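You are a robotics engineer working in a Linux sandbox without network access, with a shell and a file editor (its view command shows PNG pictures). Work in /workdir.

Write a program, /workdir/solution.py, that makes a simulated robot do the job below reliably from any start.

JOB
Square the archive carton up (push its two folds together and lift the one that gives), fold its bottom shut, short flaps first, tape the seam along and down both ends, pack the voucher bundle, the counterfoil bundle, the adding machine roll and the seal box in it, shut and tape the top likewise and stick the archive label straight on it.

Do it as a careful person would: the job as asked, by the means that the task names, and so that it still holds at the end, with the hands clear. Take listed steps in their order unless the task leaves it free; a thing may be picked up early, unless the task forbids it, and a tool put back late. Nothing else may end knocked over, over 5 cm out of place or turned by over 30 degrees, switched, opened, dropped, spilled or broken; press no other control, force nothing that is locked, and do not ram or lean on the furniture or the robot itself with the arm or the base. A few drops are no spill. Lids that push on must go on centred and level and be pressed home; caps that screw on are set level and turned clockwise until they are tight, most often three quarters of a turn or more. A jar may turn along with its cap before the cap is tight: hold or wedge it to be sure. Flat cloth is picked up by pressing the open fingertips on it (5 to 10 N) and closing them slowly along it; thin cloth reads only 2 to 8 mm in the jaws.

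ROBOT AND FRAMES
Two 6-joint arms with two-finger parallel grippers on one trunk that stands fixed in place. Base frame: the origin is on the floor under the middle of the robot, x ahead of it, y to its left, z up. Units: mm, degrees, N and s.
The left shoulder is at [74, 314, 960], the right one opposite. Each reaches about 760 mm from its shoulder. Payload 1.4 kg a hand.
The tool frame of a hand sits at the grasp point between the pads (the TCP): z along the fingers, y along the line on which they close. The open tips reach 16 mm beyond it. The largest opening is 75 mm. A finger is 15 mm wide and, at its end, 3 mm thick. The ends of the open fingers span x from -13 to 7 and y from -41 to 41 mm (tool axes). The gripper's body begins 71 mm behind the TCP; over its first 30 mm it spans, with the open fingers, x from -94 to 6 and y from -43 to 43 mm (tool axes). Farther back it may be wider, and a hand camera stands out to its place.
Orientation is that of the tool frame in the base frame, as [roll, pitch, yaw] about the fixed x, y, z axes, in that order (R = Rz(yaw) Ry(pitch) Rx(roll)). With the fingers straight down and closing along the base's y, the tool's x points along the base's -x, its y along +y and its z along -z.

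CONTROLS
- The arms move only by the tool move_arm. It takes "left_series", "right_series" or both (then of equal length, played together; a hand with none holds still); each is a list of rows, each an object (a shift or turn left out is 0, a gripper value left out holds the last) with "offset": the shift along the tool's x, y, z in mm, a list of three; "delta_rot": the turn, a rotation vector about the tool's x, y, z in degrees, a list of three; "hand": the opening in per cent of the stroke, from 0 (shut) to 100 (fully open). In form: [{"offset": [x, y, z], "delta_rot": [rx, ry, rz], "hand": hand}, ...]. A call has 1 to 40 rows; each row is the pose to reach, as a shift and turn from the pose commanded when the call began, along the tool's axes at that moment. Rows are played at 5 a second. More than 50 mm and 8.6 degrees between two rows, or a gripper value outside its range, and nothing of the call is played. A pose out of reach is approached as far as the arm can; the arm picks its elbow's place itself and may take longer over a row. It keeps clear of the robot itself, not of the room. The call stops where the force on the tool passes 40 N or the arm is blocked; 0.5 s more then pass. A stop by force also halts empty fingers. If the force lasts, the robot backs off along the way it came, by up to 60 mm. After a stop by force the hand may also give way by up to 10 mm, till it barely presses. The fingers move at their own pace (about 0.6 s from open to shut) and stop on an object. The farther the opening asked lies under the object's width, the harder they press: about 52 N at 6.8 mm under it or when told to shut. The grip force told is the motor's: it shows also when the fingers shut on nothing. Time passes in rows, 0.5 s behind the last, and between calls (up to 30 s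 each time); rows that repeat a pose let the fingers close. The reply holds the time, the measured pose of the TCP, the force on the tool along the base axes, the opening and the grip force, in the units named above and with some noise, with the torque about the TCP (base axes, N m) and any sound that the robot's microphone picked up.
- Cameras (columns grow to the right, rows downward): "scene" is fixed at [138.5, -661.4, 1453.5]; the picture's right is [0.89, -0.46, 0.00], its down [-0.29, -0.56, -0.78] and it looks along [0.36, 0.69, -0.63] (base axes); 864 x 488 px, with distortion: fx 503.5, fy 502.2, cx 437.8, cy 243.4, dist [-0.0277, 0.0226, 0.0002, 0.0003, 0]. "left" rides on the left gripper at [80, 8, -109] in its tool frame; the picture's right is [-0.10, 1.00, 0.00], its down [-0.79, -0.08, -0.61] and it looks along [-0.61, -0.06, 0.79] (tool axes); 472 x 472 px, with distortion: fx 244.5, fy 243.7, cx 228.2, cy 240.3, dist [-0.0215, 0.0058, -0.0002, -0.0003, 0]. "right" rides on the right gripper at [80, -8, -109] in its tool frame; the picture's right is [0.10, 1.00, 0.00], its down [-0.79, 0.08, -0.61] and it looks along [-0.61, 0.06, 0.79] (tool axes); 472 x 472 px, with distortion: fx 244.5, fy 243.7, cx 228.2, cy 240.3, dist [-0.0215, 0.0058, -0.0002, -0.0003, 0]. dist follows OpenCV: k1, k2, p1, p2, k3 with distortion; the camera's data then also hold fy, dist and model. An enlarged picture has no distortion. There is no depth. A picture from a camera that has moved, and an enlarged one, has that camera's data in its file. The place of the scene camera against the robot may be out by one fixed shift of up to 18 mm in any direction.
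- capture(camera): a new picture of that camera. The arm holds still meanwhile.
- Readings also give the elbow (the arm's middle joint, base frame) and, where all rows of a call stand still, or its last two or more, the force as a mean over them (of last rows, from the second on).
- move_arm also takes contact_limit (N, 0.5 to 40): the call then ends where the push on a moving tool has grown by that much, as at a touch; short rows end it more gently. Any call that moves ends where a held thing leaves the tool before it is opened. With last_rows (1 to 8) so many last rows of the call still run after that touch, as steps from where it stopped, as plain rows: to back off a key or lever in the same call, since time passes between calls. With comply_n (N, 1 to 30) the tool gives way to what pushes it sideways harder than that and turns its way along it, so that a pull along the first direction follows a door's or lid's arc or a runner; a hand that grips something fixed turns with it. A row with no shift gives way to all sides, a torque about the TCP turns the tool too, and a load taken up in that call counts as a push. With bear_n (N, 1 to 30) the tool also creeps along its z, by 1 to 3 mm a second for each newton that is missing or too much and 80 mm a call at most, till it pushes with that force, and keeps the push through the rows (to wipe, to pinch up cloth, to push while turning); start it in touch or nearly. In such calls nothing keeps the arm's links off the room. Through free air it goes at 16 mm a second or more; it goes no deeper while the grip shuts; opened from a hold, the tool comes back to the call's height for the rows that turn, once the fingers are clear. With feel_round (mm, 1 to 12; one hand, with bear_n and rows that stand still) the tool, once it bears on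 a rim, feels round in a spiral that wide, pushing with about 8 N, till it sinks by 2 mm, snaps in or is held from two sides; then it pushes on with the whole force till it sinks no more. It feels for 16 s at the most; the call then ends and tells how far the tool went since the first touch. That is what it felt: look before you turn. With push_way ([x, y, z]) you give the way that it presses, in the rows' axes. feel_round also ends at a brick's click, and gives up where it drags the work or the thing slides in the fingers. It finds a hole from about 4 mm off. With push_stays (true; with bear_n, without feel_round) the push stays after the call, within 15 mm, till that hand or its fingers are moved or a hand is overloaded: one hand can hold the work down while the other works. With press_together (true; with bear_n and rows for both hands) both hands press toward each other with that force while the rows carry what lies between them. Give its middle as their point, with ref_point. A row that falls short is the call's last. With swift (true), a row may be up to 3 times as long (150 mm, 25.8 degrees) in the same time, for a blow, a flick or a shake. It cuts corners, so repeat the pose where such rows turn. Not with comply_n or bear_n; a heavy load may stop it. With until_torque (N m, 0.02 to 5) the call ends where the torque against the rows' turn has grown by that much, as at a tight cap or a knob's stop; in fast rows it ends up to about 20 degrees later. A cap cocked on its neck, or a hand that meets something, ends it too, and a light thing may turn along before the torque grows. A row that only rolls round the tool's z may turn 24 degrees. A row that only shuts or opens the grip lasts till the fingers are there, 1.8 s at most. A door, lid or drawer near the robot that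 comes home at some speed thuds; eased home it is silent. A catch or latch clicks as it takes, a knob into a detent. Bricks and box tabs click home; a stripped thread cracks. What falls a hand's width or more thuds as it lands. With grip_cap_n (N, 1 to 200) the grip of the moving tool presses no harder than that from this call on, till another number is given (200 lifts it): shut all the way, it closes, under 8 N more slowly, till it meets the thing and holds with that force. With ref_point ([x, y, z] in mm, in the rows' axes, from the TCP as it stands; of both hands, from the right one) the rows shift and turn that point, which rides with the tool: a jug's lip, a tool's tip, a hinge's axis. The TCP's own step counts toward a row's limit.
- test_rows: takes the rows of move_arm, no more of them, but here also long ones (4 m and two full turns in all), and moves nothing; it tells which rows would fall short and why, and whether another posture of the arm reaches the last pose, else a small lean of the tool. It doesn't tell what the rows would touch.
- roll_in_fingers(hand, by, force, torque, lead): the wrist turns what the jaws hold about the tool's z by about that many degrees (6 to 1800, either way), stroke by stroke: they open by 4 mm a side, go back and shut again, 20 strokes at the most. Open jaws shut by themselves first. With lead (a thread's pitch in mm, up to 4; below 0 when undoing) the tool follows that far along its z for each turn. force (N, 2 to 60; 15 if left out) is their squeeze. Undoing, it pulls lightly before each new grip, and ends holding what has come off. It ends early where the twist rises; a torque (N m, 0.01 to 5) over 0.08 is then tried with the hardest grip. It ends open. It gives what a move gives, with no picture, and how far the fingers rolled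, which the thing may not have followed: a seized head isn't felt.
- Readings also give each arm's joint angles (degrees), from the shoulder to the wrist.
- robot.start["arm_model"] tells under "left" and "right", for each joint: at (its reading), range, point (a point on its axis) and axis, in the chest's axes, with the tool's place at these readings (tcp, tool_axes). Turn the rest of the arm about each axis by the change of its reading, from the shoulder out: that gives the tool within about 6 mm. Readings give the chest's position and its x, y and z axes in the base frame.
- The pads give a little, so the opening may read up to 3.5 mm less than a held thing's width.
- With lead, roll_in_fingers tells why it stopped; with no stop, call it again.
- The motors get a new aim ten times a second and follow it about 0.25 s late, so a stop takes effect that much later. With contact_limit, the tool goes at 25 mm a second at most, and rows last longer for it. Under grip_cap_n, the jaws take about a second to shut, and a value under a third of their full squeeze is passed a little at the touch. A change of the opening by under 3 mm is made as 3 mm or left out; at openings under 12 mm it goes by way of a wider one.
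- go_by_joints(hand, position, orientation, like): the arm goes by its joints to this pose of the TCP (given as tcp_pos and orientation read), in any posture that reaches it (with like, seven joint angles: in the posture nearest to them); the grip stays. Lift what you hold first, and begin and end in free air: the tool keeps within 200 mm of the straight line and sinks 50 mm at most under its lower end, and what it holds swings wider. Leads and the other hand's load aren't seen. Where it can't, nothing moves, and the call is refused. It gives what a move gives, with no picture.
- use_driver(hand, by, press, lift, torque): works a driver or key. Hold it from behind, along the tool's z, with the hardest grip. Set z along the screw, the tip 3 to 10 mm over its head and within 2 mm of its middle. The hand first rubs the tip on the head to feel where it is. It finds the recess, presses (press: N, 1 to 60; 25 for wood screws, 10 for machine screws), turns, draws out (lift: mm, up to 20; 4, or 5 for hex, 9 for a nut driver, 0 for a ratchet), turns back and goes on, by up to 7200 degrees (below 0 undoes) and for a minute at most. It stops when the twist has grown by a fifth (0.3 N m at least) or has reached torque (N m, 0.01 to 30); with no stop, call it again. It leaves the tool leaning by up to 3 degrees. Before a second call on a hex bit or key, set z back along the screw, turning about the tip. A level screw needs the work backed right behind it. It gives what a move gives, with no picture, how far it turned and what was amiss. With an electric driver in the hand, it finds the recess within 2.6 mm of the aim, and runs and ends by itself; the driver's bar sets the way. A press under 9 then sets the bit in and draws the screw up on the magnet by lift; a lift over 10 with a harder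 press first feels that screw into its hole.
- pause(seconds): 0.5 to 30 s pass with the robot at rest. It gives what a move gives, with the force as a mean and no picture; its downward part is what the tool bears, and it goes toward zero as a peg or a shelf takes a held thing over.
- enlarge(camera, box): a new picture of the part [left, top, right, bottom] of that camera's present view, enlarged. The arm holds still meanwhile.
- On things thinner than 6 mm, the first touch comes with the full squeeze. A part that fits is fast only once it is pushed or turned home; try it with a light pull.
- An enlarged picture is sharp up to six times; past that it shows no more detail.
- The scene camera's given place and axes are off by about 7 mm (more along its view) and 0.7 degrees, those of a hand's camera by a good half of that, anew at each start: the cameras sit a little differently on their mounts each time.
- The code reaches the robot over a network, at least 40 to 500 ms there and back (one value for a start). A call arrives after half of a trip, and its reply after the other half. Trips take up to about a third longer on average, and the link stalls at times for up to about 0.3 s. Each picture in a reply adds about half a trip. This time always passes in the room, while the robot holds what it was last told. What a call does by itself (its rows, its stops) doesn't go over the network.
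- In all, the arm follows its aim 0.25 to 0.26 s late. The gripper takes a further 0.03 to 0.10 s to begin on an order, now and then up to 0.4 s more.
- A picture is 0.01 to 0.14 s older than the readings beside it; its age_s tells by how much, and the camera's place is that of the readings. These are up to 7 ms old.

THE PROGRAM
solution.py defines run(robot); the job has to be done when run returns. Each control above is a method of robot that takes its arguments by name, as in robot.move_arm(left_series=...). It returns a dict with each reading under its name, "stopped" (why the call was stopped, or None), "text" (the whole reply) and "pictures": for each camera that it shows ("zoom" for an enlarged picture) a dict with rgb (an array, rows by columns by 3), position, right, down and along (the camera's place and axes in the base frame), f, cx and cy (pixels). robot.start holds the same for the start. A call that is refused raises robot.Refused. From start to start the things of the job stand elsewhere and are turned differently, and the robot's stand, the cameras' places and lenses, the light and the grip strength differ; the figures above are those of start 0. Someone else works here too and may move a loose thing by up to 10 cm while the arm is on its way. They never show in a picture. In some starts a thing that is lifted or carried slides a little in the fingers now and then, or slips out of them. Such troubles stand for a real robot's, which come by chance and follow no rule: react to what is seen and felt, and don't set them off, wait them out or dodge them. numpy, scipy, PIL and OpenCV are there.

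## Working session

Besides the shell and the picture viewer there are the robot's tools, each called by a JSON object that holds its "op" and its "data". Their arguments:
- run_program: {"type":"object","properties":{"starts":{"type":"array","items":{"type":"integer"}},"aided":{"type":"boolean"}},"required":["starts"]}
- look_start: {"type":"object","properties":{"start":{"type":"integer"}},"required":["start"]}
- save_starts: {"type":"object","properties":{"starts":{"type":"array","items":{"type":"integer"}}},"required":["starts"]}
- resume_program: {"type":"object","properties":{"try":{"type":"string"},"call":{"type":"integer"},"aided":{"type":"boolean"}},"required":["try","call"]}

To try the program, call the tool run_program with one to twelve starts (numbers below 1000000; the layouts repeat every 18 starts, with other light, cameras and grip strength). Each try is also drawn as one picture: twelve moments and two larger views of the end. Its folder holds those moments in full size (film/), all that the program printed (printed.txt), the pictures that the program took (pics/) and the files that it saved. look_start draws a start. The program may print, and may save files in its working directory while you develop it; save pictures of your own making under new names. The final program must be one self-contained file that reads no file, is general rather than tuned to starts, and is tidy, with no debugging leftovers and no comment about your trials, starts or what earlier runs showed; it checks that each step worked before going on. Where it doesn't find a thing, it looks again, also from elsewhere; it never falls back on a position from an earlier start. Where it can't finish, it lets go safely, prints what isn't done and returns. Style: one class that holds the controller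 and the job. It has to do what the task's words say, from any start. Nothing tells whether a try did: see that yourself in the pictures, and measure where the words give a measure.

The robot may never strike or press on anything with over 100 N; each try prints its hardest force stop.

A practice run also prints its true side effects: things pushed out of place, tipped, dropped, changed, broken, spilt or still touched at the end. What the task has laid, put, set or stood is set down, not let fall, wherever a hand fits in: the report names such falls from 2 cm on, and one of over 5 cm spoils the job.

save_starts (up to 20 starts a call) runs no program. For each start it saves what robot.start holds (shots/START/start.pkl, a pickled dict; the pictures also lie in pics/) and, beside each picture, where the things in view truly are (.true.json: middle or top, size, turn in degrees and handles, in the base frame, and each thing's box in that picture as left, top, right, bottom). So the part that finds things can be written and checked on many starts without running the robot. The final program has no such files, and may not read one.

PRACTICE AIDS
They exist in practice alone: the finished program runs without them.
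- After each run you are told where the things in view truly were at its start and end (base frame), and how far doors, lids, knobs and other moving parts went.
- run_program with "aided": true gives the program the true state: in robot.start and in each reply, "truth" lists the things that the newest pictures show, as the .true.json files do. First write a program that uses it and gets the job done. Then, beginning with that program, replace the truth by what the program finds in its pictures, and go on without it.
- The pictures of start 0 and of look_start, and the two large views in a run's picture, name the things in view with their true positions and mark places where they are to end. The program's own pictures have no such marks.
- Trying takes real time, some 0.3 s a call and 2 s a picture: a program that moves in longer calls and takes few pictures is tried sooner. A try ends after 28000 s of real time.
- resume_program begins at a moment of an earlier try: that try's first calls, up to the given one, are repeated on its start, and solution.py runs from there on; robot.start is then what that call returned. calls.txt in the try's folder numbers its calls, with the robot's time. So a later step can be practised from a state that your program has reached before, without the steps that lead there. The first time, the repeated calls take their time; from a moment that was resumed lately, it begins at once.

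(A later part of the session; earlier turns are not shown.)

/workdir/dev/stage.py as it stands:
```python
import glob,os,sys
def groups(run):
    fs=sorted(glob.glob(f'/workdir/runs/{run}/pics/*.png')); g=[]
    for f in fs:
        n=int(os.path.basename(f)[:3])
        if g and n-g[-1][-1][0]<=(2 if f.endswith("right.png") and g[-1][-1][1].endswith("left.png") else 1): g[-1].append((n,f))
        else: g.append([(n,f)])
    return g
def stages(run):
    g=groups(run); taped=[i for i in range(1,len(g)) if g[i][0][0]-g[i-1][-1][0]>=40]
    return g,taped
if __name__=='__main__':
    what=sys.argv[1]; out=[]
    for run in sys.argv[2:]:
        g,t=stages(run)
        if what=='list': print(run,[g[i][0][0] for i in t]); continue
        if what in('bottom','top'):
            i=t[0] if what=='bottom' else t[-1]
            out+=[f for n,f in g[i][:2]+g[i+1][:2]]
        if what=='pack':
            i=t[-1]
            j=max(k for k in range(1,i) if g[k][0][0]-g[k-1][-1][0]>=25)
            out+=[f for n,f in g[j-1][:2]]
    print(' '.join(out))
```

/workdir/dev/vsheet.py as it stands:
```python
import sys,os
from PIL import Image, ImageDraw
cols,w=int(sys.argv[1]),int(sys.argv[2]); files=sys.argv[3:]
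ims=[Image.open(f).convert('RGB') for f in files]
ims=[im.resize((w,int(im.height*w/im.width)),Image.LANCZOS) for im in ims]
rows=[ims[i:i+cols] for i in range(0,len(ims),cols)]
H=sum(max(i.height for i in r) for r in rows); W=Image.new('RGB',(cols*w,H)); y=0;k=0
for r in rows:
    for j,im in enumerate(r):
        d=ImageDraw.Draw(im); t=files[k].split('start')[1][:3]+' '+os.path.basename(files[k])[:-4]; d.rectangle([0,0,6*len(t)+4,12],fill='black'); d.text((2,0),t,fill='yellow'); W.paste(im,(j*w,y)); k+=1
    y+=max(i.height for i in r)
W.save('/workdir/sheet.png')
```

View /workdir/sheet.png

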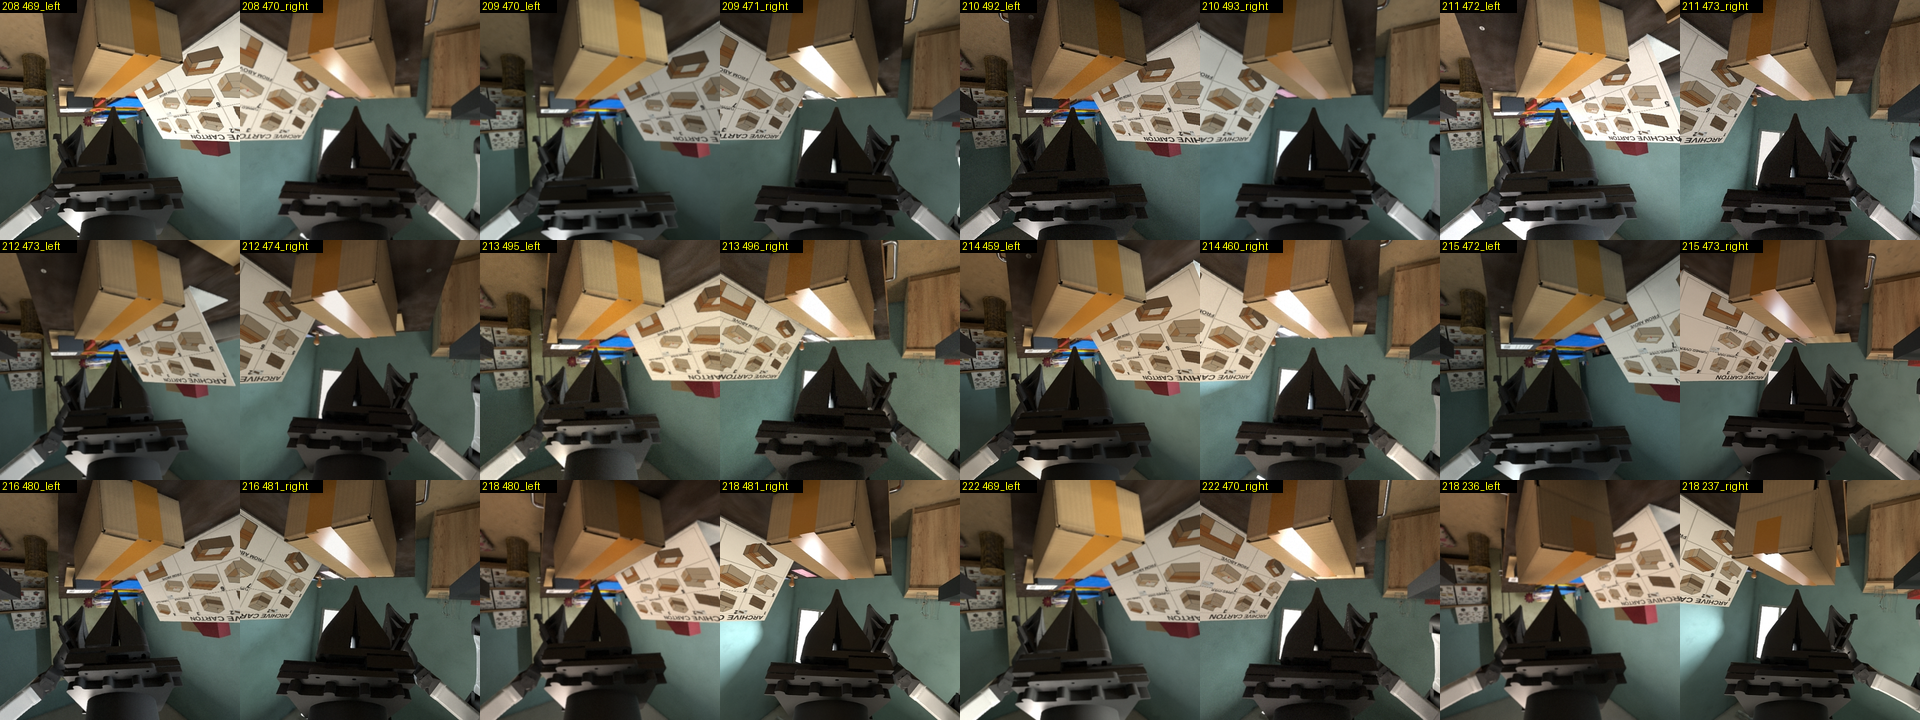

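```bash
cd /workdir && python - <<'E' > /tmp/files.txt
import sys,os,glob
sys.path.insert(0,'dev')
from stage import stages
out=[]
for k in (208,209,210,211,212,213,214,215,216,218,222):
    r=f'109_start{k}'
    fs=sorted(glob.glob(f'runs/{r}/pics/*.png'))
    out+=[[f for f in fs if f.endswith('zoom.png')][-1]]
print(' '.join(out))
E
python dev/vsheet.py 4 480 $(cat /tmp/files.txt); cp sheet.png sheet2.png
python dev/vsheet.py 8 240 $(python dev/stage.py pack 109_start208 109_start209 109_start210 109_start211 109_start212 109_start213 109_start214 109_start215 109_start216 109_start218 109_start222); cat runs/109_start210/printed.txt; grep -n -i "leave\|left the" runs/109_start210/calls.txt | head
```

```text
Trouble: stopped in row 4 (left hand): the held thing left the tool; the commanded pose is now the measured one
```

View /workdir/sheet2.png

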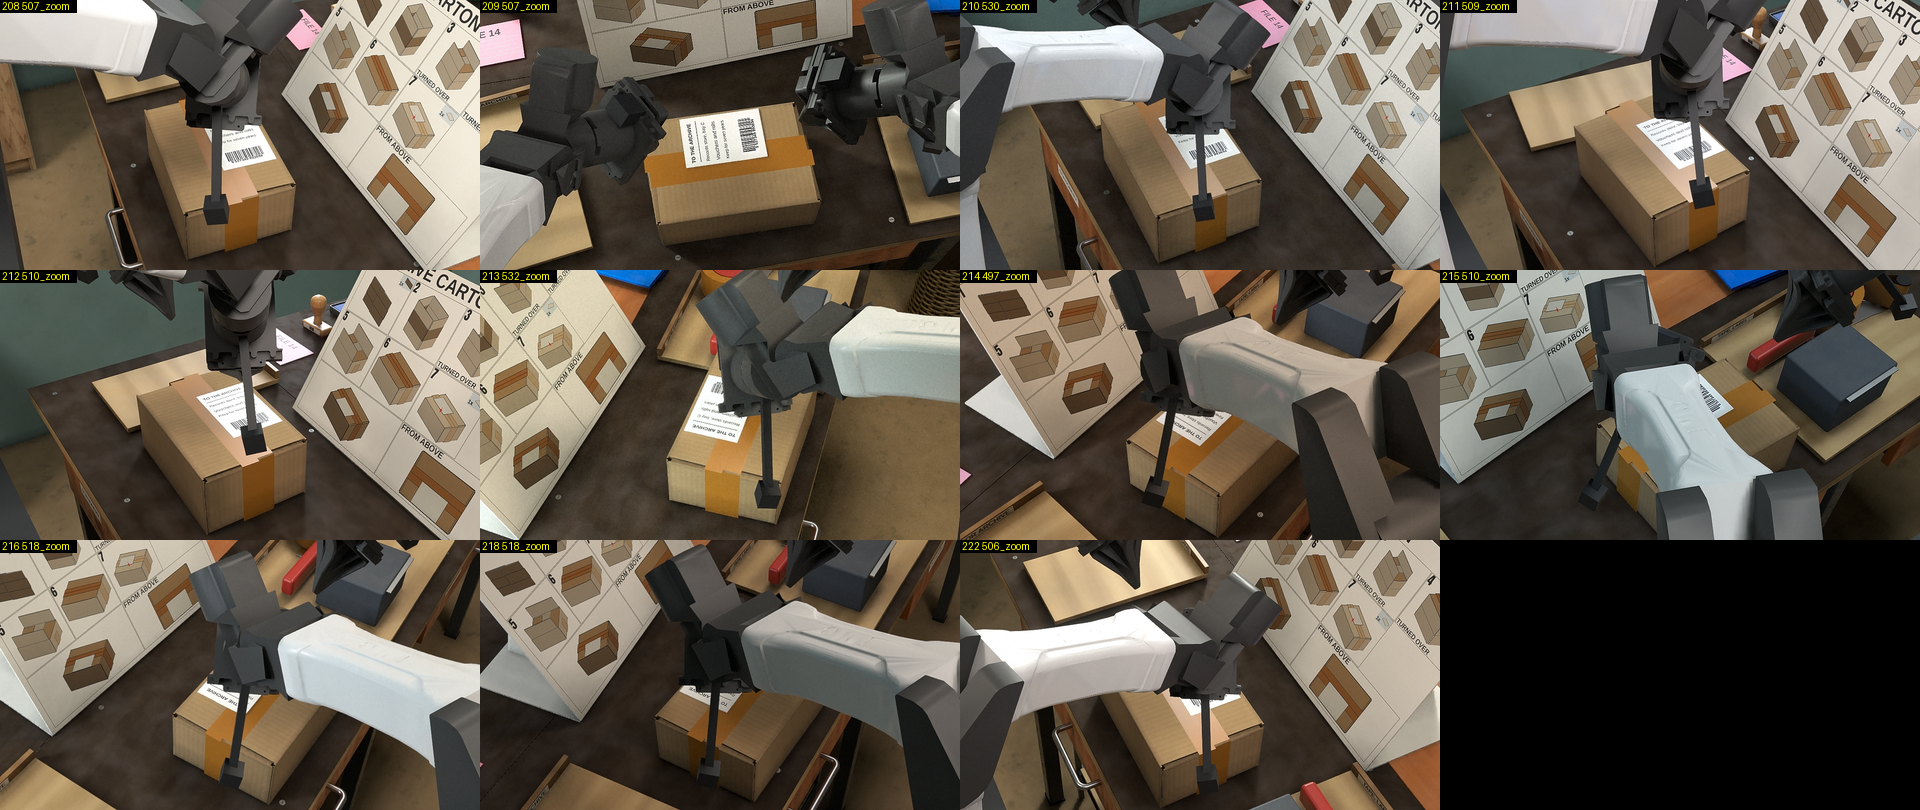

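View /workdir/sheet.png

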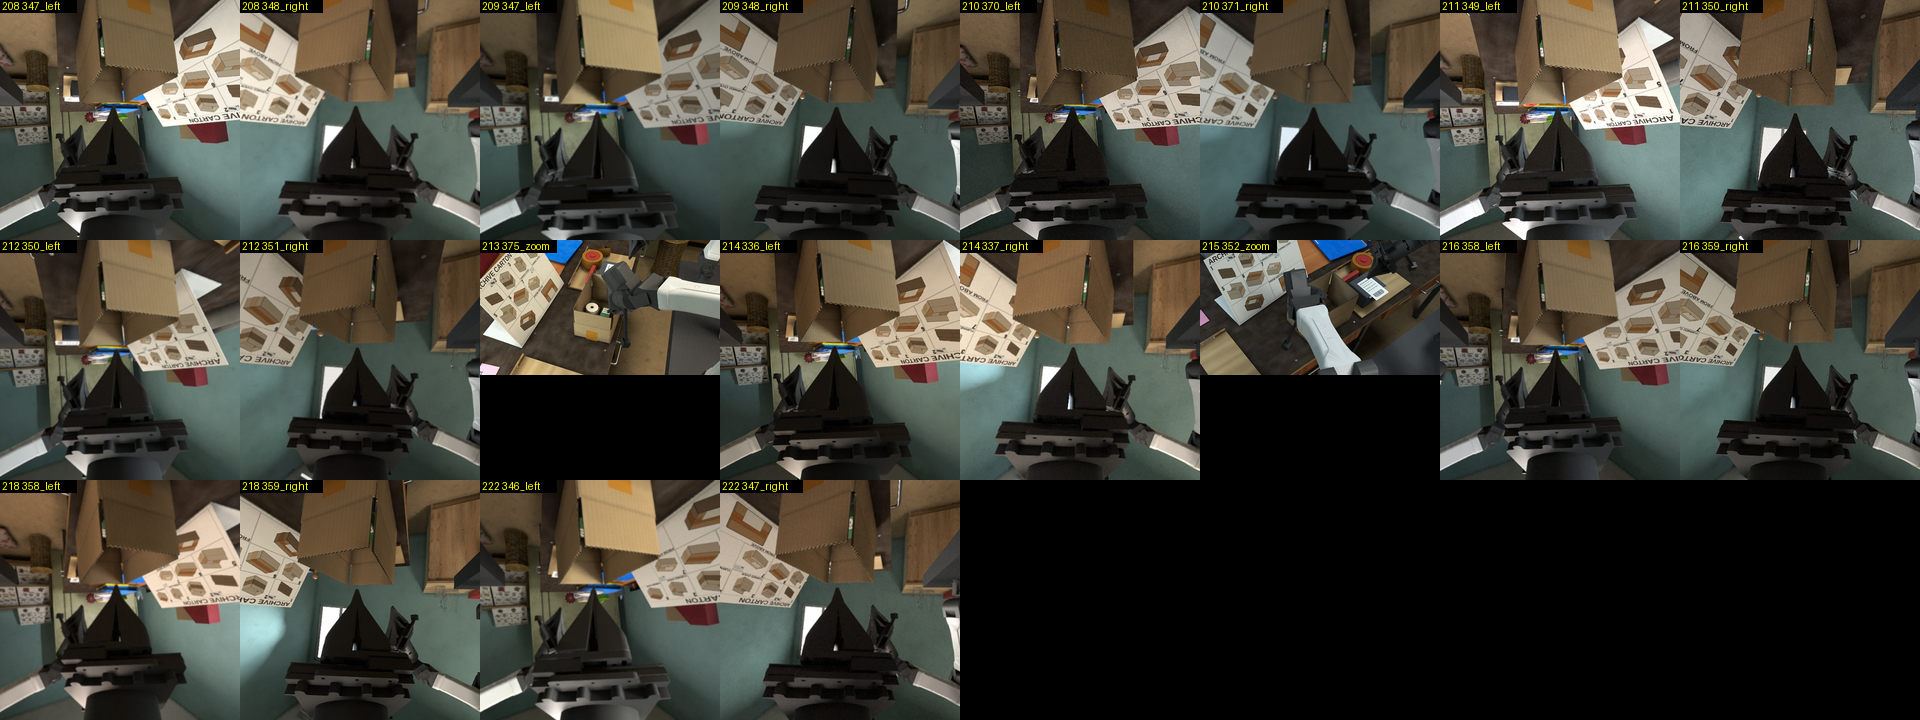

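```bash
cd /workdir && ls runs/109_start210 runs/109_start210/film; grep -n -i "stop\|held" runs/109_start210/calls.txt | head; sed -n 1,3p runs/109_start210/calls.txt; python - <<'E'
import sys,os
sys.path.insert(0,'dev')
from stage import stages
for r in ("109_start210","109_start208"):
    g,t=stages(r)
    print(r,[[os.path.basename(f)[:-4] for n,f in x] for x in g if 240<x[0][0]<380])
E
```

```text
runs/109_start210:
calls.txt
film
film.png
pics
printed.txt
solution.py

runs/109_start210/film:
00_0s.png
01_32s.png
02_96s.png
03_122s.png
04_166s.png
05_205s.png
06_284s.png
07_358s.png
08_450s.png
09_563s.png
10_782s.png
11_883s.png
1 4.7 s move_arm
2 5.6 s go_by_joints
3 6.5 s go_by_joints
109_start210 [['249_left', '250_right', '251_zoom'], ['254_left', '255_zoom'], ['265_left', '266_zoom'], ['268_left', '269_zoom'], ['280_right', '281_zoom'], ['290_left', '291_right', '292_zoom'], ['294_left', '295_zoom'], ['304_right', '305_zoom'], ['315_left', '316_right', '317_zoom'], ['319_left', '320_zoom'], ['323_left', '324_zoom'], ['326_left', '327_zoom'], ['336_right', '337_zoom'], ['346_left', '347_right', '348_zoom'], ['350_left', '351_zoom'], ['360_right', '361_zoom'], ['370_left', '371_right', '372_zoom']]
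109_start208 [['249_left', '250_right', '251_zoom'], ['253_left', '254_zoom'], ['264_right', '265_zoom'], ['274_left', '275_right', '276_zoom'], ['278_left', '279_zoom'], ['288_right', '289_zoom'], ['298_left', '299_right', '300_zoom'], ['302_left', '303_zoom'], ['313_right', '314_zoom'], ['322_left', '323_right', '324_zoom'], ['327_left', '328_zoom'], ['337_right', '338_zoom'], ['347_left', '348_right', '349_zoom'], ['379_left', '380_right', '381_zoom']]
```

```bash
cd /workdir && cat src/e_erect.py
```

```text
    # ------------------------------------------------------------------ squaring and turning the carton

    def find_carton(self, guess=None, shape=None):
        self.find('carton', [(shape or self.shapes['carton'], self.places['carton'] if guess is None else guess)])

    def attempt(self, action, *arguments):
        """Do an action, and tell whether it went through; if not, let go."""
        try:
            action(*arguments)
            return True
        except (RuntimeError, self.robot.Refused) as trouble:
            print(f'Trouble: {trouble}')
            self.let_go()
            return False

    def persist(self, action, *arguments):
        """Try an action till it goes through, four times at most."""
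        if not any(self.attempt(action, *arguments) for _ in range(3)):
            action(*arguments)

    def let_go(self):
        """Stop pushing, open the fingers unless they carry something, and draw back and up from what they touch."""
        busy = [hand for hand, arm in self.arms.items()
                if arm.push.any() or arm.load.name or self.clearance(self.balls(hand, arm.q)) < 15]
        for hand in busy:
            arm = self.arms[hand]
            with suppress(RuntimeError, self.robot.Refused):
                self.move(**{hand: self.where(hand)}, push=FREE, least=3)
                if arm.opening > 1 and not arm.load.name:
                    self.grip(hand, arm.opening + 12)
                away = shifted(backed(self.where(hand), 25), z=25)
                self.move(**{hand: [away, shifted(away, -10, 0, 40)]}, speed=80)

    def change(self, action, shape, height, place='carton'):
        """Repeat an action till the carton is seen to have this shape, with its middle at this height."""
        for _ in range(3):
            self.attempt(action)
            p = shifted(self.places[place], z=height - self.places[place][2, 3])
            if self.find('carton', [(shape, p), (self.shapes['carton'], self.places['carton'])]) == 0:
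                return
        raise RuntimeError('the carton does not take its shape')

    def approach(self, ways, opening=SHUT, speed=60):
        """Travel to the first pose of each hand's way to the carton, then follow the rest of it."""
        self.travel(opening=opening, **{hand: way[0] for hand, way in ways.items()})
        self.move(**{hand: way[1:] for hand, way in ways.items()}, speed=speed)

    def press(self, push, **options):
        """Stay, and let the hands' pushes grow or fade."""
        self.move(**{hand: self.goal(hand) for hand in push}, push=push, **{'least': 3, **options})

    def lift_off(self, hand, height):
        """End the hand's push and rise, without dragging what it has pressed on."""
        self.move(**{hand: shifted(self.goal(hand), z=height)}, push=FREE, least=4)

    def slide_flat(self):
        """Slide the flat carton under two fingertips to where both of its folds can be reached."""
        start, end = self.places['carton'], self.places['flat']
        fingers = {'left': pose(leaning(-30, 20), (0, 60, 11), TIP), 'right': pose(leaning(30, 20), (0, -200, 14), TIP)}
        self.approach(both(lambda hand: [shifted(start @ fingers[hand], z=up) for up in (45, 0)]))
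        self.press(both(lambda hand: (0, 0, -5)))
        shifts = both(lambda hand: ((end - start) @ fingers[hand])[:3, 3])
        self.move(**both(lambda hand: [blend(start, end, t) @ fingers[hand] for t in (.25, .5, .75, 1)]), speed=50,
                  push=both(lambda hand: 2 * shifts[hand] / (np.linalg.norm(shifts[hand]) + 5) + (0, 0, -5)))
        for _ in range(2):
            for hand in HANDS:
                self.firm(hand, vec(0, 0, 1))
            self.press(both(lambda hand: self.arms[hand].push))
        self.press(FREE)
        self.move(**both(lambda hand: shifted(end @ fingers[hand], z=50)), speed=100)
        self.find_carton(end)

    def push_folds(self):
        """Squeeze the two folds, lift the right one, and bend the walls past square so that they spring back to it."""
        for _ in range(3):
            if (abs(self.places['carton'] - self.places['flat'])[:2, [0, 3]] > ((1, 18), (.07, 7))).any():
                self.slide_flat()
        flat = self.places['carton']
        axes = flat[:3, :3]

        def left(y, z):
            return flat @ pose(rot(x=-29) @ facing((.1, 0, -1), (-1, 0, 0)), (0, y, z), (3, 3, 15))

        def right(y, z, roll=0., lean=2., outward=.15, height=12.):
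            return flat @ pose(rot(x=-lean) @ facing((outward, 0, -1), (-cos(roll), -sin(roll), 0)), (0, y, z),
                               (-(2 + height) * sin(roll), (3 + .29 * height) * cos(roll), 14 - height))

        def arc(angle):
            return right(-106 - 153 * cos(angle), 6 + 153 * sin(angle), np.interp(angle, (35, 70), (0, 85)),
                         np.interp(angle, (60, 85, 110, 150), (2, 14, 14, 0)), .15 + angle / 400,
                         np.interp(angle, (14, 45, 90), (11, 16, 20)))

        self.approach({'left': [left(126, z) for z in (70, 20, -2)], 'right': [right(-274, z) for z in (80, 30, 11)]})
        self.press({'left': (0, 0, -3), 'right': (0, 0, -1)})
        self.move(left(108, -2), right(-256, 11), speed=25, hold=2)
        self.move(left(111, -2), right(-259, 11), least=3, push={'left': axes @ (0, -5, -3), 'right': axes @ (0, 5, 0)})
        self.move(right=right(-256, 50), speed=25)
        for force in (14, 20, 26):
            self.press({'left': axes @ (0, -force, -5), 'right': axes @ (0, force, -2)}, least=4)
        for first, last, across, down in ((14, 25, 14, 4), (25, 40, 9, 4), (40, 70, 6, 8), (70, 88, 3.5, 14)):
            self.move(self.goal('left'), [arc(angle) for angle in np.linspace(first, last, 4)[1:]], speed=70,
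                      push={'left': axes @ (0, -.6 * across, -1), 'right': axes @ (0, across, -down)})
        for _ in range(2):
            self.firm('right', vec(0, 0, 1))
            self.move(right=arc(90), least=2)
        self.move([left(130, 12), left(150, 70), left(290, 200)], push=FREE)
        for first, last, across, down in ((90, 100, 1, 13), (100, 115, 0, 7), (115, 132, 0, 6)):
            self.move(right=[arc(angle) for angle in np.linspace(first, last, 4)[1:]], speed=70,
                      push={'right': axes @ (0, across, -down)})
        self.call('pause', seconds=6)
        self.move(right=[arc(115), arc(100), shifted(arc(90), 0, -30, 30)], speed=80, push=FREE)

    def square_up(self):
        self.find_carton()
        self.change(self.push_folds, lying(tube_shape()), LYING)

    def upend(self, height):
        """Lift the lying carton by its upper flap and stand it on its far end, at the place of work."""
        carton, work, length = self.places['carton'], self.places['work'], height - DESK + 105

        def way(hand, side, slant):
            def pinch(place, tilt, yaw=0.):
                along, aside = vec(cos(tilt), 0, -sin(tilt)), vec(0, SIDE[hand], 0)
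                return pose(rot(z=yaw) @ facing(cos(slant) * along - sin(slant) * aside, aside), place)

            def arc(tilt, up):
                return apply(work, (151 * sin(tilt) - length * cos(tilt) - 76, side,
                                    DESK + length * sin(tilt) + 151 * cos(tilt) + up))

            start, yaw = apply(carton, (-105, side, 80)), yaw_of(carton)
            lifted = [pinch([*(start + (arc(70, 0) - start) * part)[:2], arc(tilt, 22)[2]], tilt, yaw * (1 - part))
                      for tilt, part in ((12, 0), (30, .25), (50, .6), (70, 1))]
            lowered = [pinch(arc(tilt, up), min(tilt, 85)) for tilt, up in ((78, 0), (84, -2), (90, -2))]
            before = backed(pinch(start, 12, yaw), 45)
            return [shifted(before, z=70), before, pinch(start, 12, yaw)] + lifted + lowered

        del self.obstacles['carton']
        options = [(hand, SIDE[hand] * side, slant) for side in (40, 70, 0) for hand in HANDS for slant in (30, 15, 45)]
        hand, side, slant = self.best(options, lambda option: self.strain(option[0], way(*option), 10, 34))
        poses = way(hand, side, slant)
        self.add_obstacle('carton', carton, ((-121, -115, -77), (height - DESK, 115, 79)))
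        self.approach({hand: poses[:3]}, {hand: 34})
        if self.grip(hand, 0) < .8:
            raise RuntimeError('the fingers missed the flap')
        self.move(**{hand: poses[3:7]}, speed=80, spin=30)
        self.move(**{hand: poses[7:]}, speed=35, spin=20)
        self.grip(hand, 22)
        self.move(**{hand: [backed(poses[-1], 40), shifted(backed(poses[-1], 50), z=45)]}, speed=80)

    def stand_tube(self):
        self.change(lambda: self.upend(ON_FLAPS), tube_shape(), ON_FLAPS, 'work')

    def tumble(self):
        """Clamp the carton by its end walls and lay it down with its open end toward the robot."""
        carton = self.places['carton']

        def clamp(hand, x, z, turn, out=0.):
            pitch = 55 - turn * (hand == 'left')
            slant = min(24, np.degrees(np.arcsin(.22 / cos(pitch)))) if hand == 'left' else 23
            inward, along = vec(0, -SIDE[hand], 0), vec(sin(pitch), 0, -cos(pitch))
            return carton @ pose(facing(cos(slant) * inward + sin(slant) * along, along),
                                 (x, SIDE[hand] * (112 + out), z + DESK - ON_FLAPS), (-2, 0, 14))

        self.approach(both(lambda hand: [clamp(hand, -58, 130, 0, out) for out in (25, 1)]), {'left': 46, 'right': 0})
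        self.press(both(lambda hand: carton[:3, :3] @ (0, -10 * SIDE[hand], .5)), least=4)
        way = ((0, -58, 18), (20, -48, 18), (45, -11, 18), (70, 14, 18), (84, 14, 12), (84, 14, 0), (86, 14, -3))
        self.move(**both(lambda hand: [clamp(hand, x, 130 * cos(turn) + 134 * sin(turn) + up, turn)
                                       for turn, x, up in way]), speed=70, spin=25, least=2)
        self.move(**both(lambda hand: clamp(hand, 14, 134, 86)), push=FREE, least=3)
        self.move(**both(lambda hand: clamp(hand, 14, 142, 80, 20)))

    def turn_over(self):
        self.change(self.tumble, lying(tube_shape(bottom=TAPED)), LYING)
        self.change(lambda: self.upend(UPRIGHT), tube_shape(bottom=TAPED), UPRIGHT, 'work')

    def twist(self, turn):
        """Turn the standing carton about its middle between two fingers: left by its sides, right by its ends."""
        carton = self.places['carton']
        fingers = ({'left': (leaning(-75, 36, -15), (77, 80), (1, 0, 0)),
                    'right': (leaning(15, 30), (-77, -85), (-1, 0, 0))} if turn > 0 else
                   {'left': (leaning(-60, 28, -25), (12, 113), (0, 1, 0)),
                    'right': (leaning(15, 28, 15), (-12, -113), (0, -1, 0))})
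        drift = np.clip((self.places['work'] - carton)[:2, 3], -15, 15)

        def swung(part):
            return shifted(carton, *part * drift) @ frame(yaw=part * (turn + 2 * np.sign(turn)))

        def finger(hand, part, out, up=0):
            rotation, place, normal = fingers[hand]
            tool = pose(rotation, (*place, LID - 28), TIP)
            edges = apply(tool, FINGER_EDGES)
            inside = ((edges - (*place, 0)) @ normal)[edges[:, 2] < LID].min()
            return swung(part) @ shifted(tool, *vec(*normal) * (out - inside) + (0, 0, up))

        def squeeze(part):
            return both(lambda hand: swung(part)[:3, :3] @ fingers[hand][2] * (-4 if turn < 0 else 0))

        self.approach(both(lambda hand: [finger(hand, 0, *at) for at in ((22, 60), (18, 0), (1, 0))]), speed=100)
        self.press(squeeze(0))
        self.move(**both(lambda hand: [finger(hand, part / 6, 0) for part in range(7)]), speed=60, push=squeeze(1))
        self.places['carton'] = shifted(carton, *drift) @ frame(yaw=turn)
        self.press(FREE)
        self.move(**both(lambda hand: [finger(hand, 1, 20), finger(hand, 1, 30, 70)]))

    def swivel(self, yaw, within=6):
        for _ in range(4):
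            turn = yaw - yaw_of(self.places['carton'])
            if abs(turn) < within:
                return
            self.attempt(self.twist, turn)
            self.find('carton', [(self.shapes['carton'], self.places['carton'])], turn=max(25, abs(turn)))
        raise RuntimeError('the carton does not turn')
```

```bash
cd /workdir; cat src/f_fold.py; grep -n "GOODS" src/*.py | head
```

```text
    # ------------------------------------------------------------------ folding and packing

    def on_short_flap(self, hand, angle, tilt):
        """The pose of a fingertip on a short flap that is folded so far, and the push that holds it there."""
        carton, side = self.places['carton'], SIDE[hand]
        outward = vec(0, side * cos(angle), sin(angle))
        place = vec(-2, side * (111.5 - 58 * sin(angle)), 41.7 + 58 * cos(angle)) + 2.5 * outward
        lean = np.interp(angle, (100, 150), (38, 14))
        tool = pose(facing((tilt, -side * sin(lean), -cos(lean)), (0, side, 0)), place,
                    (np.interp(angle, (60, 100), (0, 5)), 0, 14))
        return carton @ tool, carton[:3, :3] @ outward * -np.interp(angle, (0, 40, 100, 120), (1.5, 6.4, 6.4, 3.5))

    def fold_short_flaps(self, over):
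        """Fold both short flaps; the hands named bend theirs far over, so that it stays down, and let go."""
        def on(hand, angle):
            return self.on_short_flap(hand, angle, .03) if hand in over else self.on_short_flap(hand, .97 * angle, .12)

        def fold(hands, angles, **options):
            for first, last in zip(angles, angles[1:]):
                self.move(**{hand: [on(hand, angle)[0] for angle in np.linspace(first, last, 4)[1:]] for hand in hands},
                          speed=50, push={hand: on(hand, last)[1] for hand in hands}, **options)

        def away(hand, angle, y, z):
            return shifted(on(hand, angle)[0], *self.places['carton'][:3, :3] @ (0, SIDE[hand] * y, z))

        self.approach(both(lambda hand: [away(hand, 0, y, 0) for y in (30, 0)]))
        fold(HANDS, (0, 20, 45, 70, 92))
        fold(over, (92, 122, 142))
        fold(over, (142, 160), hold=10)
        self.move(**{hand: [away(hand, angle, 0, 0) for angle in (140, 120, 100, 80, 55)] + [away(hand, 55, 50, 55)]
                     for hand in over}, speed=100, push=FREE)

    def on_long_flap(self, hand, angle):
        """The pose of a finger whose slanting back rides on a long flap's edge, and its push: left on the near one."""
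        side, late = SIDE[hand], max(0, angle - 50) / 40
        tip = 76 * vec(sin(min(angle, 50)), cos(min(angle, 50))) - ((26, 15) if hand == 'left' else (22, 18))
        tip += (vec(55, 2) - tip) * late
        rotation = (facing((0, -sin(50), -cos(50)), (-1, 0, 0)) if hand == 'left' else
                    rot(y=np.interp(angle, (40, 75), (-35, -5))) @ facing((0, sin(50), -cos(50)), (0, -1, 0)))
        push = (side * np.interp(angle, (0, 20, 50, 90), (2, 3, 3, 0)), 0,
                -np.interp(angle, (0, 20, 50, 70, 90), (2, 5.5, 4.5, 5.5, 8.5)))
        place = (side * (tip[0] - 76), side * (15 * late - 9) - 5, 45.7 + tip[1])
        return self.places['carton'] @ pose(rotation, place, TIP), self.places['carton'][:3, :3] @ push

    def plough(self, hands, angles):
        """Fold these hands' long flaps through the angles."""
        if angles[0] == 0:
            self.approach({hand: [shifted(self.on_long_flap(hand, 0)[0], -10 * SIDE[hand], 0, 22),
                                  self.on_long_flap(hand, 0)[0]] for hand in hands})
        for first, last in zip(angles, angles[1:]):
            self.move(**{hand: [self.on_long_flap(hand, a)[0] for a in ((first + last) / 2, last)] for hand in hands},
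                      speed=50, push={hand: self.on_long_flap(hand, last)[1] for hand in hands})
            for _ in range(2):
                if max(map(self.held_up, hands)) > 15:
                    self.call('pause', seconds=3)
            if max(map(self.held_up, hands)) > 24:
                raise RuntimeError('a long flap does not give')

    def fold_long_flaps(self):
        self.plough([hand for hand in HANDS if not self.arms[hand].push.any()], (0, 15, 32, 50))
        self.plough(HANDS, (50, 68, 80, 90))
        self.call('pause', seconds=3)
        self.move(**both(lambda hand: [self.on_long_flap(hand, angle)[0] for angle in (70, 50, 35)]
                         + [shifted(self.on_long_flap(hand, 35)[0], 0, 60 * SIDE[hand], 40)]), speed=100, push=FREE)

    def fold_end(self, fold_short, bottom):
        """Fold the upper end, short flaps first, and go on from what is seen till all four are down."""
        shapes, shape = [tube_shape(top, bottom) for top in (FOLDED, HALF_FOLDED, OPEN)], 2
        for _ in range(4):
            pressed = (shape == 0 or self.attempt(fold_short)) and self.attempt(self.fold_long_flaps)
            shape = self.find('carton', [(each, self.places['carton']) for each in shapes])
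            if pressed and shape == 0:
                return
        raise RuntimeError('the flaps do not stay down')

    def fold_bottom(self):
        def fold_short():
            self.fold_short_flaps(HANDS)
            self.find_carton(shape=tube_shape(HALF_FOLDED))

        self.fold_end(fold_short, OPEN)

    def fold_top(self):
        """The goods leave room to bend only the right short flap over, so the far long flap traps the left one."""
        def fold_short():
            self.fold_short_flaps(['right'])
            self.press({'left': self.arms['left'].push + (2.5, 0, 0)})
            self.plough(['right'], (0, 15, 32, 50))
            self.move([shifted(self.goal('left'), 0, y, z) for y, z in ((5, 15), (30, 70))], push=FREE)

        self.fold_end(fold_short, TAPED)

    def hover(self, name, hand, turn, grasp, opening, height=65):
        """Go above a thing and look again till it is seen to lie there; returns the pose that takes it."""
        before = None
        for _ in range(5):
            place = self.places[name]
            tool = grasp(place)
            self.travel(opening={hand: opening}, **{hand: backed(tool, height)})
            if before is not None and (apart(before, tool) < (12, 15)).all():
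                return tool
            before = tool
            self.find(name, [(self.shapes[name], place)], [hand], turn,
                      [self.capture(hand)] + self.enlarge(place[:3, 3], 300))
        raise RuntimeError(f'the {name} does not stay in its place')

    def grasp(self, name, hand, tool, widths, cap=200):
        """Go down to a thing that has one of these widths, and grip it."""
        self.move(**{hand: backed(tool, 45)}, speed=80)
        for back in (32, 0, 0):
            self.firm(hand)
            self.move(**{hand: backed(tool, back)}, speed=60, least=2)
            if self.held_up(hand) > 14:
                raise RuntimeError(f'the fingers landed on the {name}')
        if abs(self.grip(hand, 0, cap) - vec(*widths) + .5).min() > 5:
            raise RuntimeError(f'the fingers missed the {name}')
        del self.obstacles[name]

    def put_back(self, hand):
        """Set what the hand holds down where it was taken."""
        arm, load = self.arms[hand], self.arms[hand].load
        if not load.name:
            return
        self.travel(**{hand: turned(shifted(load.rest, -10, 0, 130), (0, -25, 0))})
        self.move(**{hand: [shifted(load.rest, z=up) for up in (40, 20)]}, speed=100)
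        for up in (12, -1):
            self.firm(hand)
            self.move(**{hand: shifted(load.rest, z=up)}, speed=30)
        arm.load = load._replace(weight=0)
        self.move(**{hand: load.rest}, least=3)
        self.grip(hand, arm.opening + 20)
        arm.load = NO_LOAD
        self.places.pop(load.name + ' home', None)
        self.add_obstacle(load.name, self.places[load.name], corners(self.shapes[load.name]))
        self.move(**{hand: backed(load.rest, 75)})

    def slide(self, name, hand, point, shift, force):
        """Shift a thing under a fingertip that presses on this point of it."""
        finger = pose(leaning(0, 35), apply(self.places[name], point), TIP)
        way, down = shift / (np.linalg.norm(shift) + 1), vec(0, 0, -force)
        self.approach({hand: [shifted(finger, z=up) for up in (40, 0)]})
        self.press({hand: down})
        self.move(**{hand: shifted(finger, *shift + 8 * way)}, speed=30, push={hand: down + way * force / 2}, hold=2)
        self.press(FREE)
        self.move(**{hand: shifted(self.goal(hand), z=40)}, speed=80)
        self.places[name] = shifted(self.places[name], *shift)

    def take_good(self, name):
        """Lift a good by its sides, where the others leave room; a long one is held off its middle."""
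        length, width, height = GOODS[name][0]
        opening, turn = min(75, width + 20), 90 * (length != width)
        beside = [other for other in GOODS if other != name and other in self.obstacles]
        ways = ([(yaw, part * (length - width)) for part in (.22, .38, .08) for yaw in (0, 180)] if turn else
                [(yaw, 0) for yaw in (90, 270, 45, 135, 225, 315, 0, 180)])

        def grasp(p):
            options = []
            for rank, (yaw, off) in enumerate(ways):
                wrist = frame(*p[:3, 3], yaw + yaw_of(p) * bool(turn)) @ pose(rot(x=180), (-off, 0, height - 3))
                q, miss = self.posture('left', wrist)
                squeeze = max(0, 8 - self.clearance(self.balls('left', q, opening), names=beside))
                options.append((miss.sum() + abs(q[5] - self.arms['left'].q[5]) / 20 + 2 * squeeze + rank // 2 * 3, q))
            tool = self.true_pose('left', min(options, key=lambda item: item[0])[1])
            lowest = apply(tool, [(0, side * opening / 2, 16) for side in (-1, 1)])[:, 2].min()
            return shifted(tool, z=max(0, p[2, 3] + 1 - lowest))

        tool = self.hover(name, 'left', turn, grasp, opening)
        if abs(tool[2, 1]) > sin(9):
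            self.slide(name, 'left', (0, 0, height), vec(-18, 0, 0), 4)
            tool = self.hover(name, 'left', turn, grasp, opening)
        if not self.attempt(self.grasp, name, 'left', tool, (width, height), 18):
            for other in beside:
                self.find(other, [(self.shapes[other], self.places[other])], ['left'], 90)
            raise RuntimeError(f'the {name} is not in the fingers')
        off = (inverse(tool) @ self.places[name])[0, 3]
        balls = vec(*[(off + end * (length - width) / 2, 0, height / 2, width * .6) for end in (-1, 1)])
        self.arms['left'].load = NO_LOAD._replace(name=name, balls=balls, weight=1, rest=tool)
        self.move(backed(tool, 65), speed=100)

    def stow(self, name, doubt):
        """Set the good that the left hand holds down in the carton, which has moved if it is seen off by over doubt."""
        (_, width, height), (x, y, floor, lean), carton = GOODS[name][0], BERTHS[name], self.places['carton']
        low = floor + height + 4 + width / 2 * sin(abs(lean)) + DESK - UPRIGHT

        def inside(up):
            return carton @ pose(rot(y=-lean) @ rot(z=90) @ np.diag([1., -1, -1]),
                                 (x - min(up, 80) * sin(lean) / cos(lean), y, low + up))

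        self.find('carton', [(self.shapes['carton'], carton)], ['right'])
        if (apart(carton, self.places['carton']) > doubt).any():
            carton = self.places['carton']
        self.places['carton'] = carton
        self.travel(inside(190 - floor))
        for way in ((160 - floor,), (110, 70, 40, 14), (0,)):
            self.firm('left')
            self.move([inside(up) for up in way], speed=100 if way[-1] else 35)
            if self.held_up('left') > 15:
                raise RuntimeError(f'the {name} does not go down')
        self.grip('left', self.arms['left'].opening + 9)
        self.release('left')
        self.move([inside(up) for up in (25, 70, 110, 160 - floor)], speed=150)

    def pack_good(self, name):
        if self.arms['left'].load.name:
            self.stow(name, (0, 0))
        elif not (abs(apply(inverse(self.places['carton']), self.places[name][:3, 3]))[:2] < (70, 105)).all():
            self.take_good(name)
            self.stow(name, (24, 7))
        self.find_carton()

    def pack(self):
        for name in GOODS:
            self.persist(self.pack_good, name)
src/a_head.py:56:GOODS = {'voucher bundle': ((112, 50, 28), (1.08, .78, .45)), 'counterfoil bundle': ((96, 44, 24), (.72, .86, 1.02)),
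src/a_head.py:59:BERTHS = dict(zip(GOODS, ((33, -4, 0, 10), (-25, -4, 0, -6), (31, 2, 28, 8), (-25, -3, 24, -5))))
src/b_motion.py:189:        if arm.load.name in GOODS:
src/d_sight.py:142:        for name, good in GOODS.items():
src/d_sight.py:146:        voucher, counterfoil = (self.places[name][:3, 3] for name in list(GOODS)[:2])
src/f_fold.py:151:        length, width, height = GOODS[name][0]
src/f_fold.py:153:        beside = [other for other in GOODS if other != name and other in self.obstacles]
src/f_fold.py:183:        (_, width, height), (x, y, floor, lean), carton = GOODS[name][0], BERTHS[name], self.places['carton']
src/f_fold.py:213:        for name in GOODS:
```

```bash
cd /workdir && cat src/a_shapes.py; cat src/z_tail.py
```

```text
def slab(x, y, z):
    """A level rectangle over these ranges of x and y."""
    return vec((x[0], y[0], z), (x[1], y[0], z), (x[1], y[1], z), (x[0], y[1], z))


def upright(x, half_width, low, high):
    """An upright rectangle that faces along x."""
    return vec((x, -half_width, low), (x, half_width, low), (x, half_width, high), (x, -half_width, high))


def disc(x, y, z, radius, step=22.5):
    angles = np.arange(0, 360, step)
    return np.c_[x + radius * cos(angles), y + radius * sin(angles), 0 * angles + z]


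def prism(top, height, colour):
    """The faces of a solid, each with its colour; only the top's is known."""
    bottom = top - (0, 0, height)
    return [(top, colour)] + [(vec(top[i - 1], top[i], bottom[i], bottom[i - 1]), None) for i in range(len(top))]


def good_shape(size, colour):
    x, y, z = size
    return prism(disc(0, 0, z, x / 2) if x == y else slab((-x / 2, x / 2), (-y / 2, y / 2), z), z, colour)


def tube_shape(top=OPEN, bottom=OPEN):
    """The carton about its middle, with its (short, long) flaps folded by so many degrees at either end."""
    faces = []
    for yaw, half_width, out, hinge, kind in ((0, 113, 78, 45, 1), (90, 78, 113, 42, 0),
                                              (180, 113, 78, 45, 1), (270, 78, 113, 42, 0)):
        high, low = (LID if end == TAPED else hinge + 76 * (end[kind] == 0) for end in (top, bottom))
        parts = [(upright(out, half_width, -low, high), TAN)]
        for up, end in ((1, top), (-1, bottom)):
            angle, edge = end[kind], vec(0, half_width - 4, 0)
            root = vec(out - 1.5 * sin(angle), 0, up * (hinge + 2 * sin(angle)))
            tip = root + 76 * vec(-sin(angle), 0, up * cos(angle))
            if end != TAPED:
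                parts += [(vec(root - edge, root + edge, tip + edge, tip - edge), TAN)] * (angle > 0)
            elif kind:
                parts += [(slab((24, out), (-113, 113), up * LID), TAN)]
            else:
                parts += [(upright(out, 24, -up * 10, up * LID), TAPE)]
                parts += [(slab((-out, out), (-24, 24), up * LID), TAPE)] * (yaw == 90)
        faces += [(part @ rot(z=yaw).T, colour) for part, colour in parts]
    return faces


def placed(shape, p):
    return [(apply(p, face), colour) for face, colour in shape]


def corners(shape):
    return np.vstack([face for face, _ in shape])


def lying(shape):
    """A shape laid down with its top toward the robot."""
    return placed(shape, pose(rot(y=-90)))


# The leaflet leans back, about here, behind the place of work.
LEAFLET = pose(facing((-cos(31), 0, sin(31)), (0, -1, 0)), (735, -80, 883))
LEAFLET_SHAPE = [(slab((-210, 210), (-151, 151), 0), (1, 1, 1))]
FLAT_SHAPE = [(slab(x, y, z), TAN) for x, y, z in (
    ((-45, 45), (-260, -40), 12), ((-121, -45), (-258, -42), 12), ((45, 121), (-258, -42), 12),
    ((-42, 42), (-40, 110), 9), ((-118, -42), (-38, 108), 9), ((42, 118), (-38, 108), 9),
    ((-121, 121), (-108, 108), 2), ((-118, 118), (-258, -112), 3))]
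LABEL_SHAPE = [(slab((-57, 57), (-38, 38), 0), WHITE)]
# The leaflet shows the label on one of the long flaps.
LABEL_SEAT = frame(37, 0, LID)
GUN_HUB = vec(-105.5, 58.5, 24)
GUN_SHAPE = [(disc(*GUN_HUB, 36.5), RED), (disc(*GUN_HUB - (0, 0, .5), 54), None),
             *prism(slab((-291, -170), (21, 41), 14), 30, RED)]
GUN_BALLS = vec((0, 0, -12, 16), (0, 0, 12, 16), (-12, 24, 0, 14), (-105, 57, 0, 54), (-240, 32, 0, 22),
                (-280, 32, 0, 25), (-50, 20, 0, 26))
GUN_TILTS = [pose(rot(*unit((-1, 1, 0)) * angle), (9, 9, -29), (9, 9, -29)) for angle in (0, 12, 18, 24, 30, 36)]
GUN_GRASP = pose(facing((0, 0, -1), (1, 0, 0)), (-193, 32, 4))
FINGER_EDGES = np.vstack([np.linspace(vec(*a) * (1, side, 1), vec(*b) * (1, side, 1), 40) for side in (1, -1)
                          for a, b in (((7, 3, 15), (7, 20, -60)), ((-2, 3, 14), (-57, 12, -40)))])


def samples(shape, eye, spacing):
    """Points that the eye sees on the shape's edges, with their directions, and on its faces, with their colours."""
    edges, spots = [], []
    for face, colour in shape:
        for a, b in zip(face, np.roll(face, 1, axis=0)):
            count = max(1, round(np.linalg.norm(b - a) / spacing))
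            edges += [[*a + (b - a) * (i + .5) / count, *unit(b - a)] for i in range(count)]
        if colour is not None:
            spots += [[*face.mean(0) + part * (corner - face.mean(0)), *colour]
                      for corner in face[::len(face) // 4] for part in (.45, .8)]
    points = np.array(edges + spots)
    seen, sights = np.ones(len(points), bool), points[:, :3] - eye
    for face, _ in shape:
        normal = unit(cross(face[1] - face[0], face[2] - face[1]))
        depth = (face[0] - eye) @ normal / (sights @ normal + 1e-9)
        inward = unit(np.cross(normal, np.roll(face, -1, axis=0) - face))
        inside = ((eye + sights * depth[:, None]) @ inward.T - (face * inward).sum(1)).min(1) > 0
        seen &= ~(inside & ((1 - depth) * abs(sights @ normal) > 1.8))
    return points[:len(edges)][seen[:len(edges)]], points[len(edges):][seen[len(edges):]]



def run(robot):
    CartonJob(robot).run()
```

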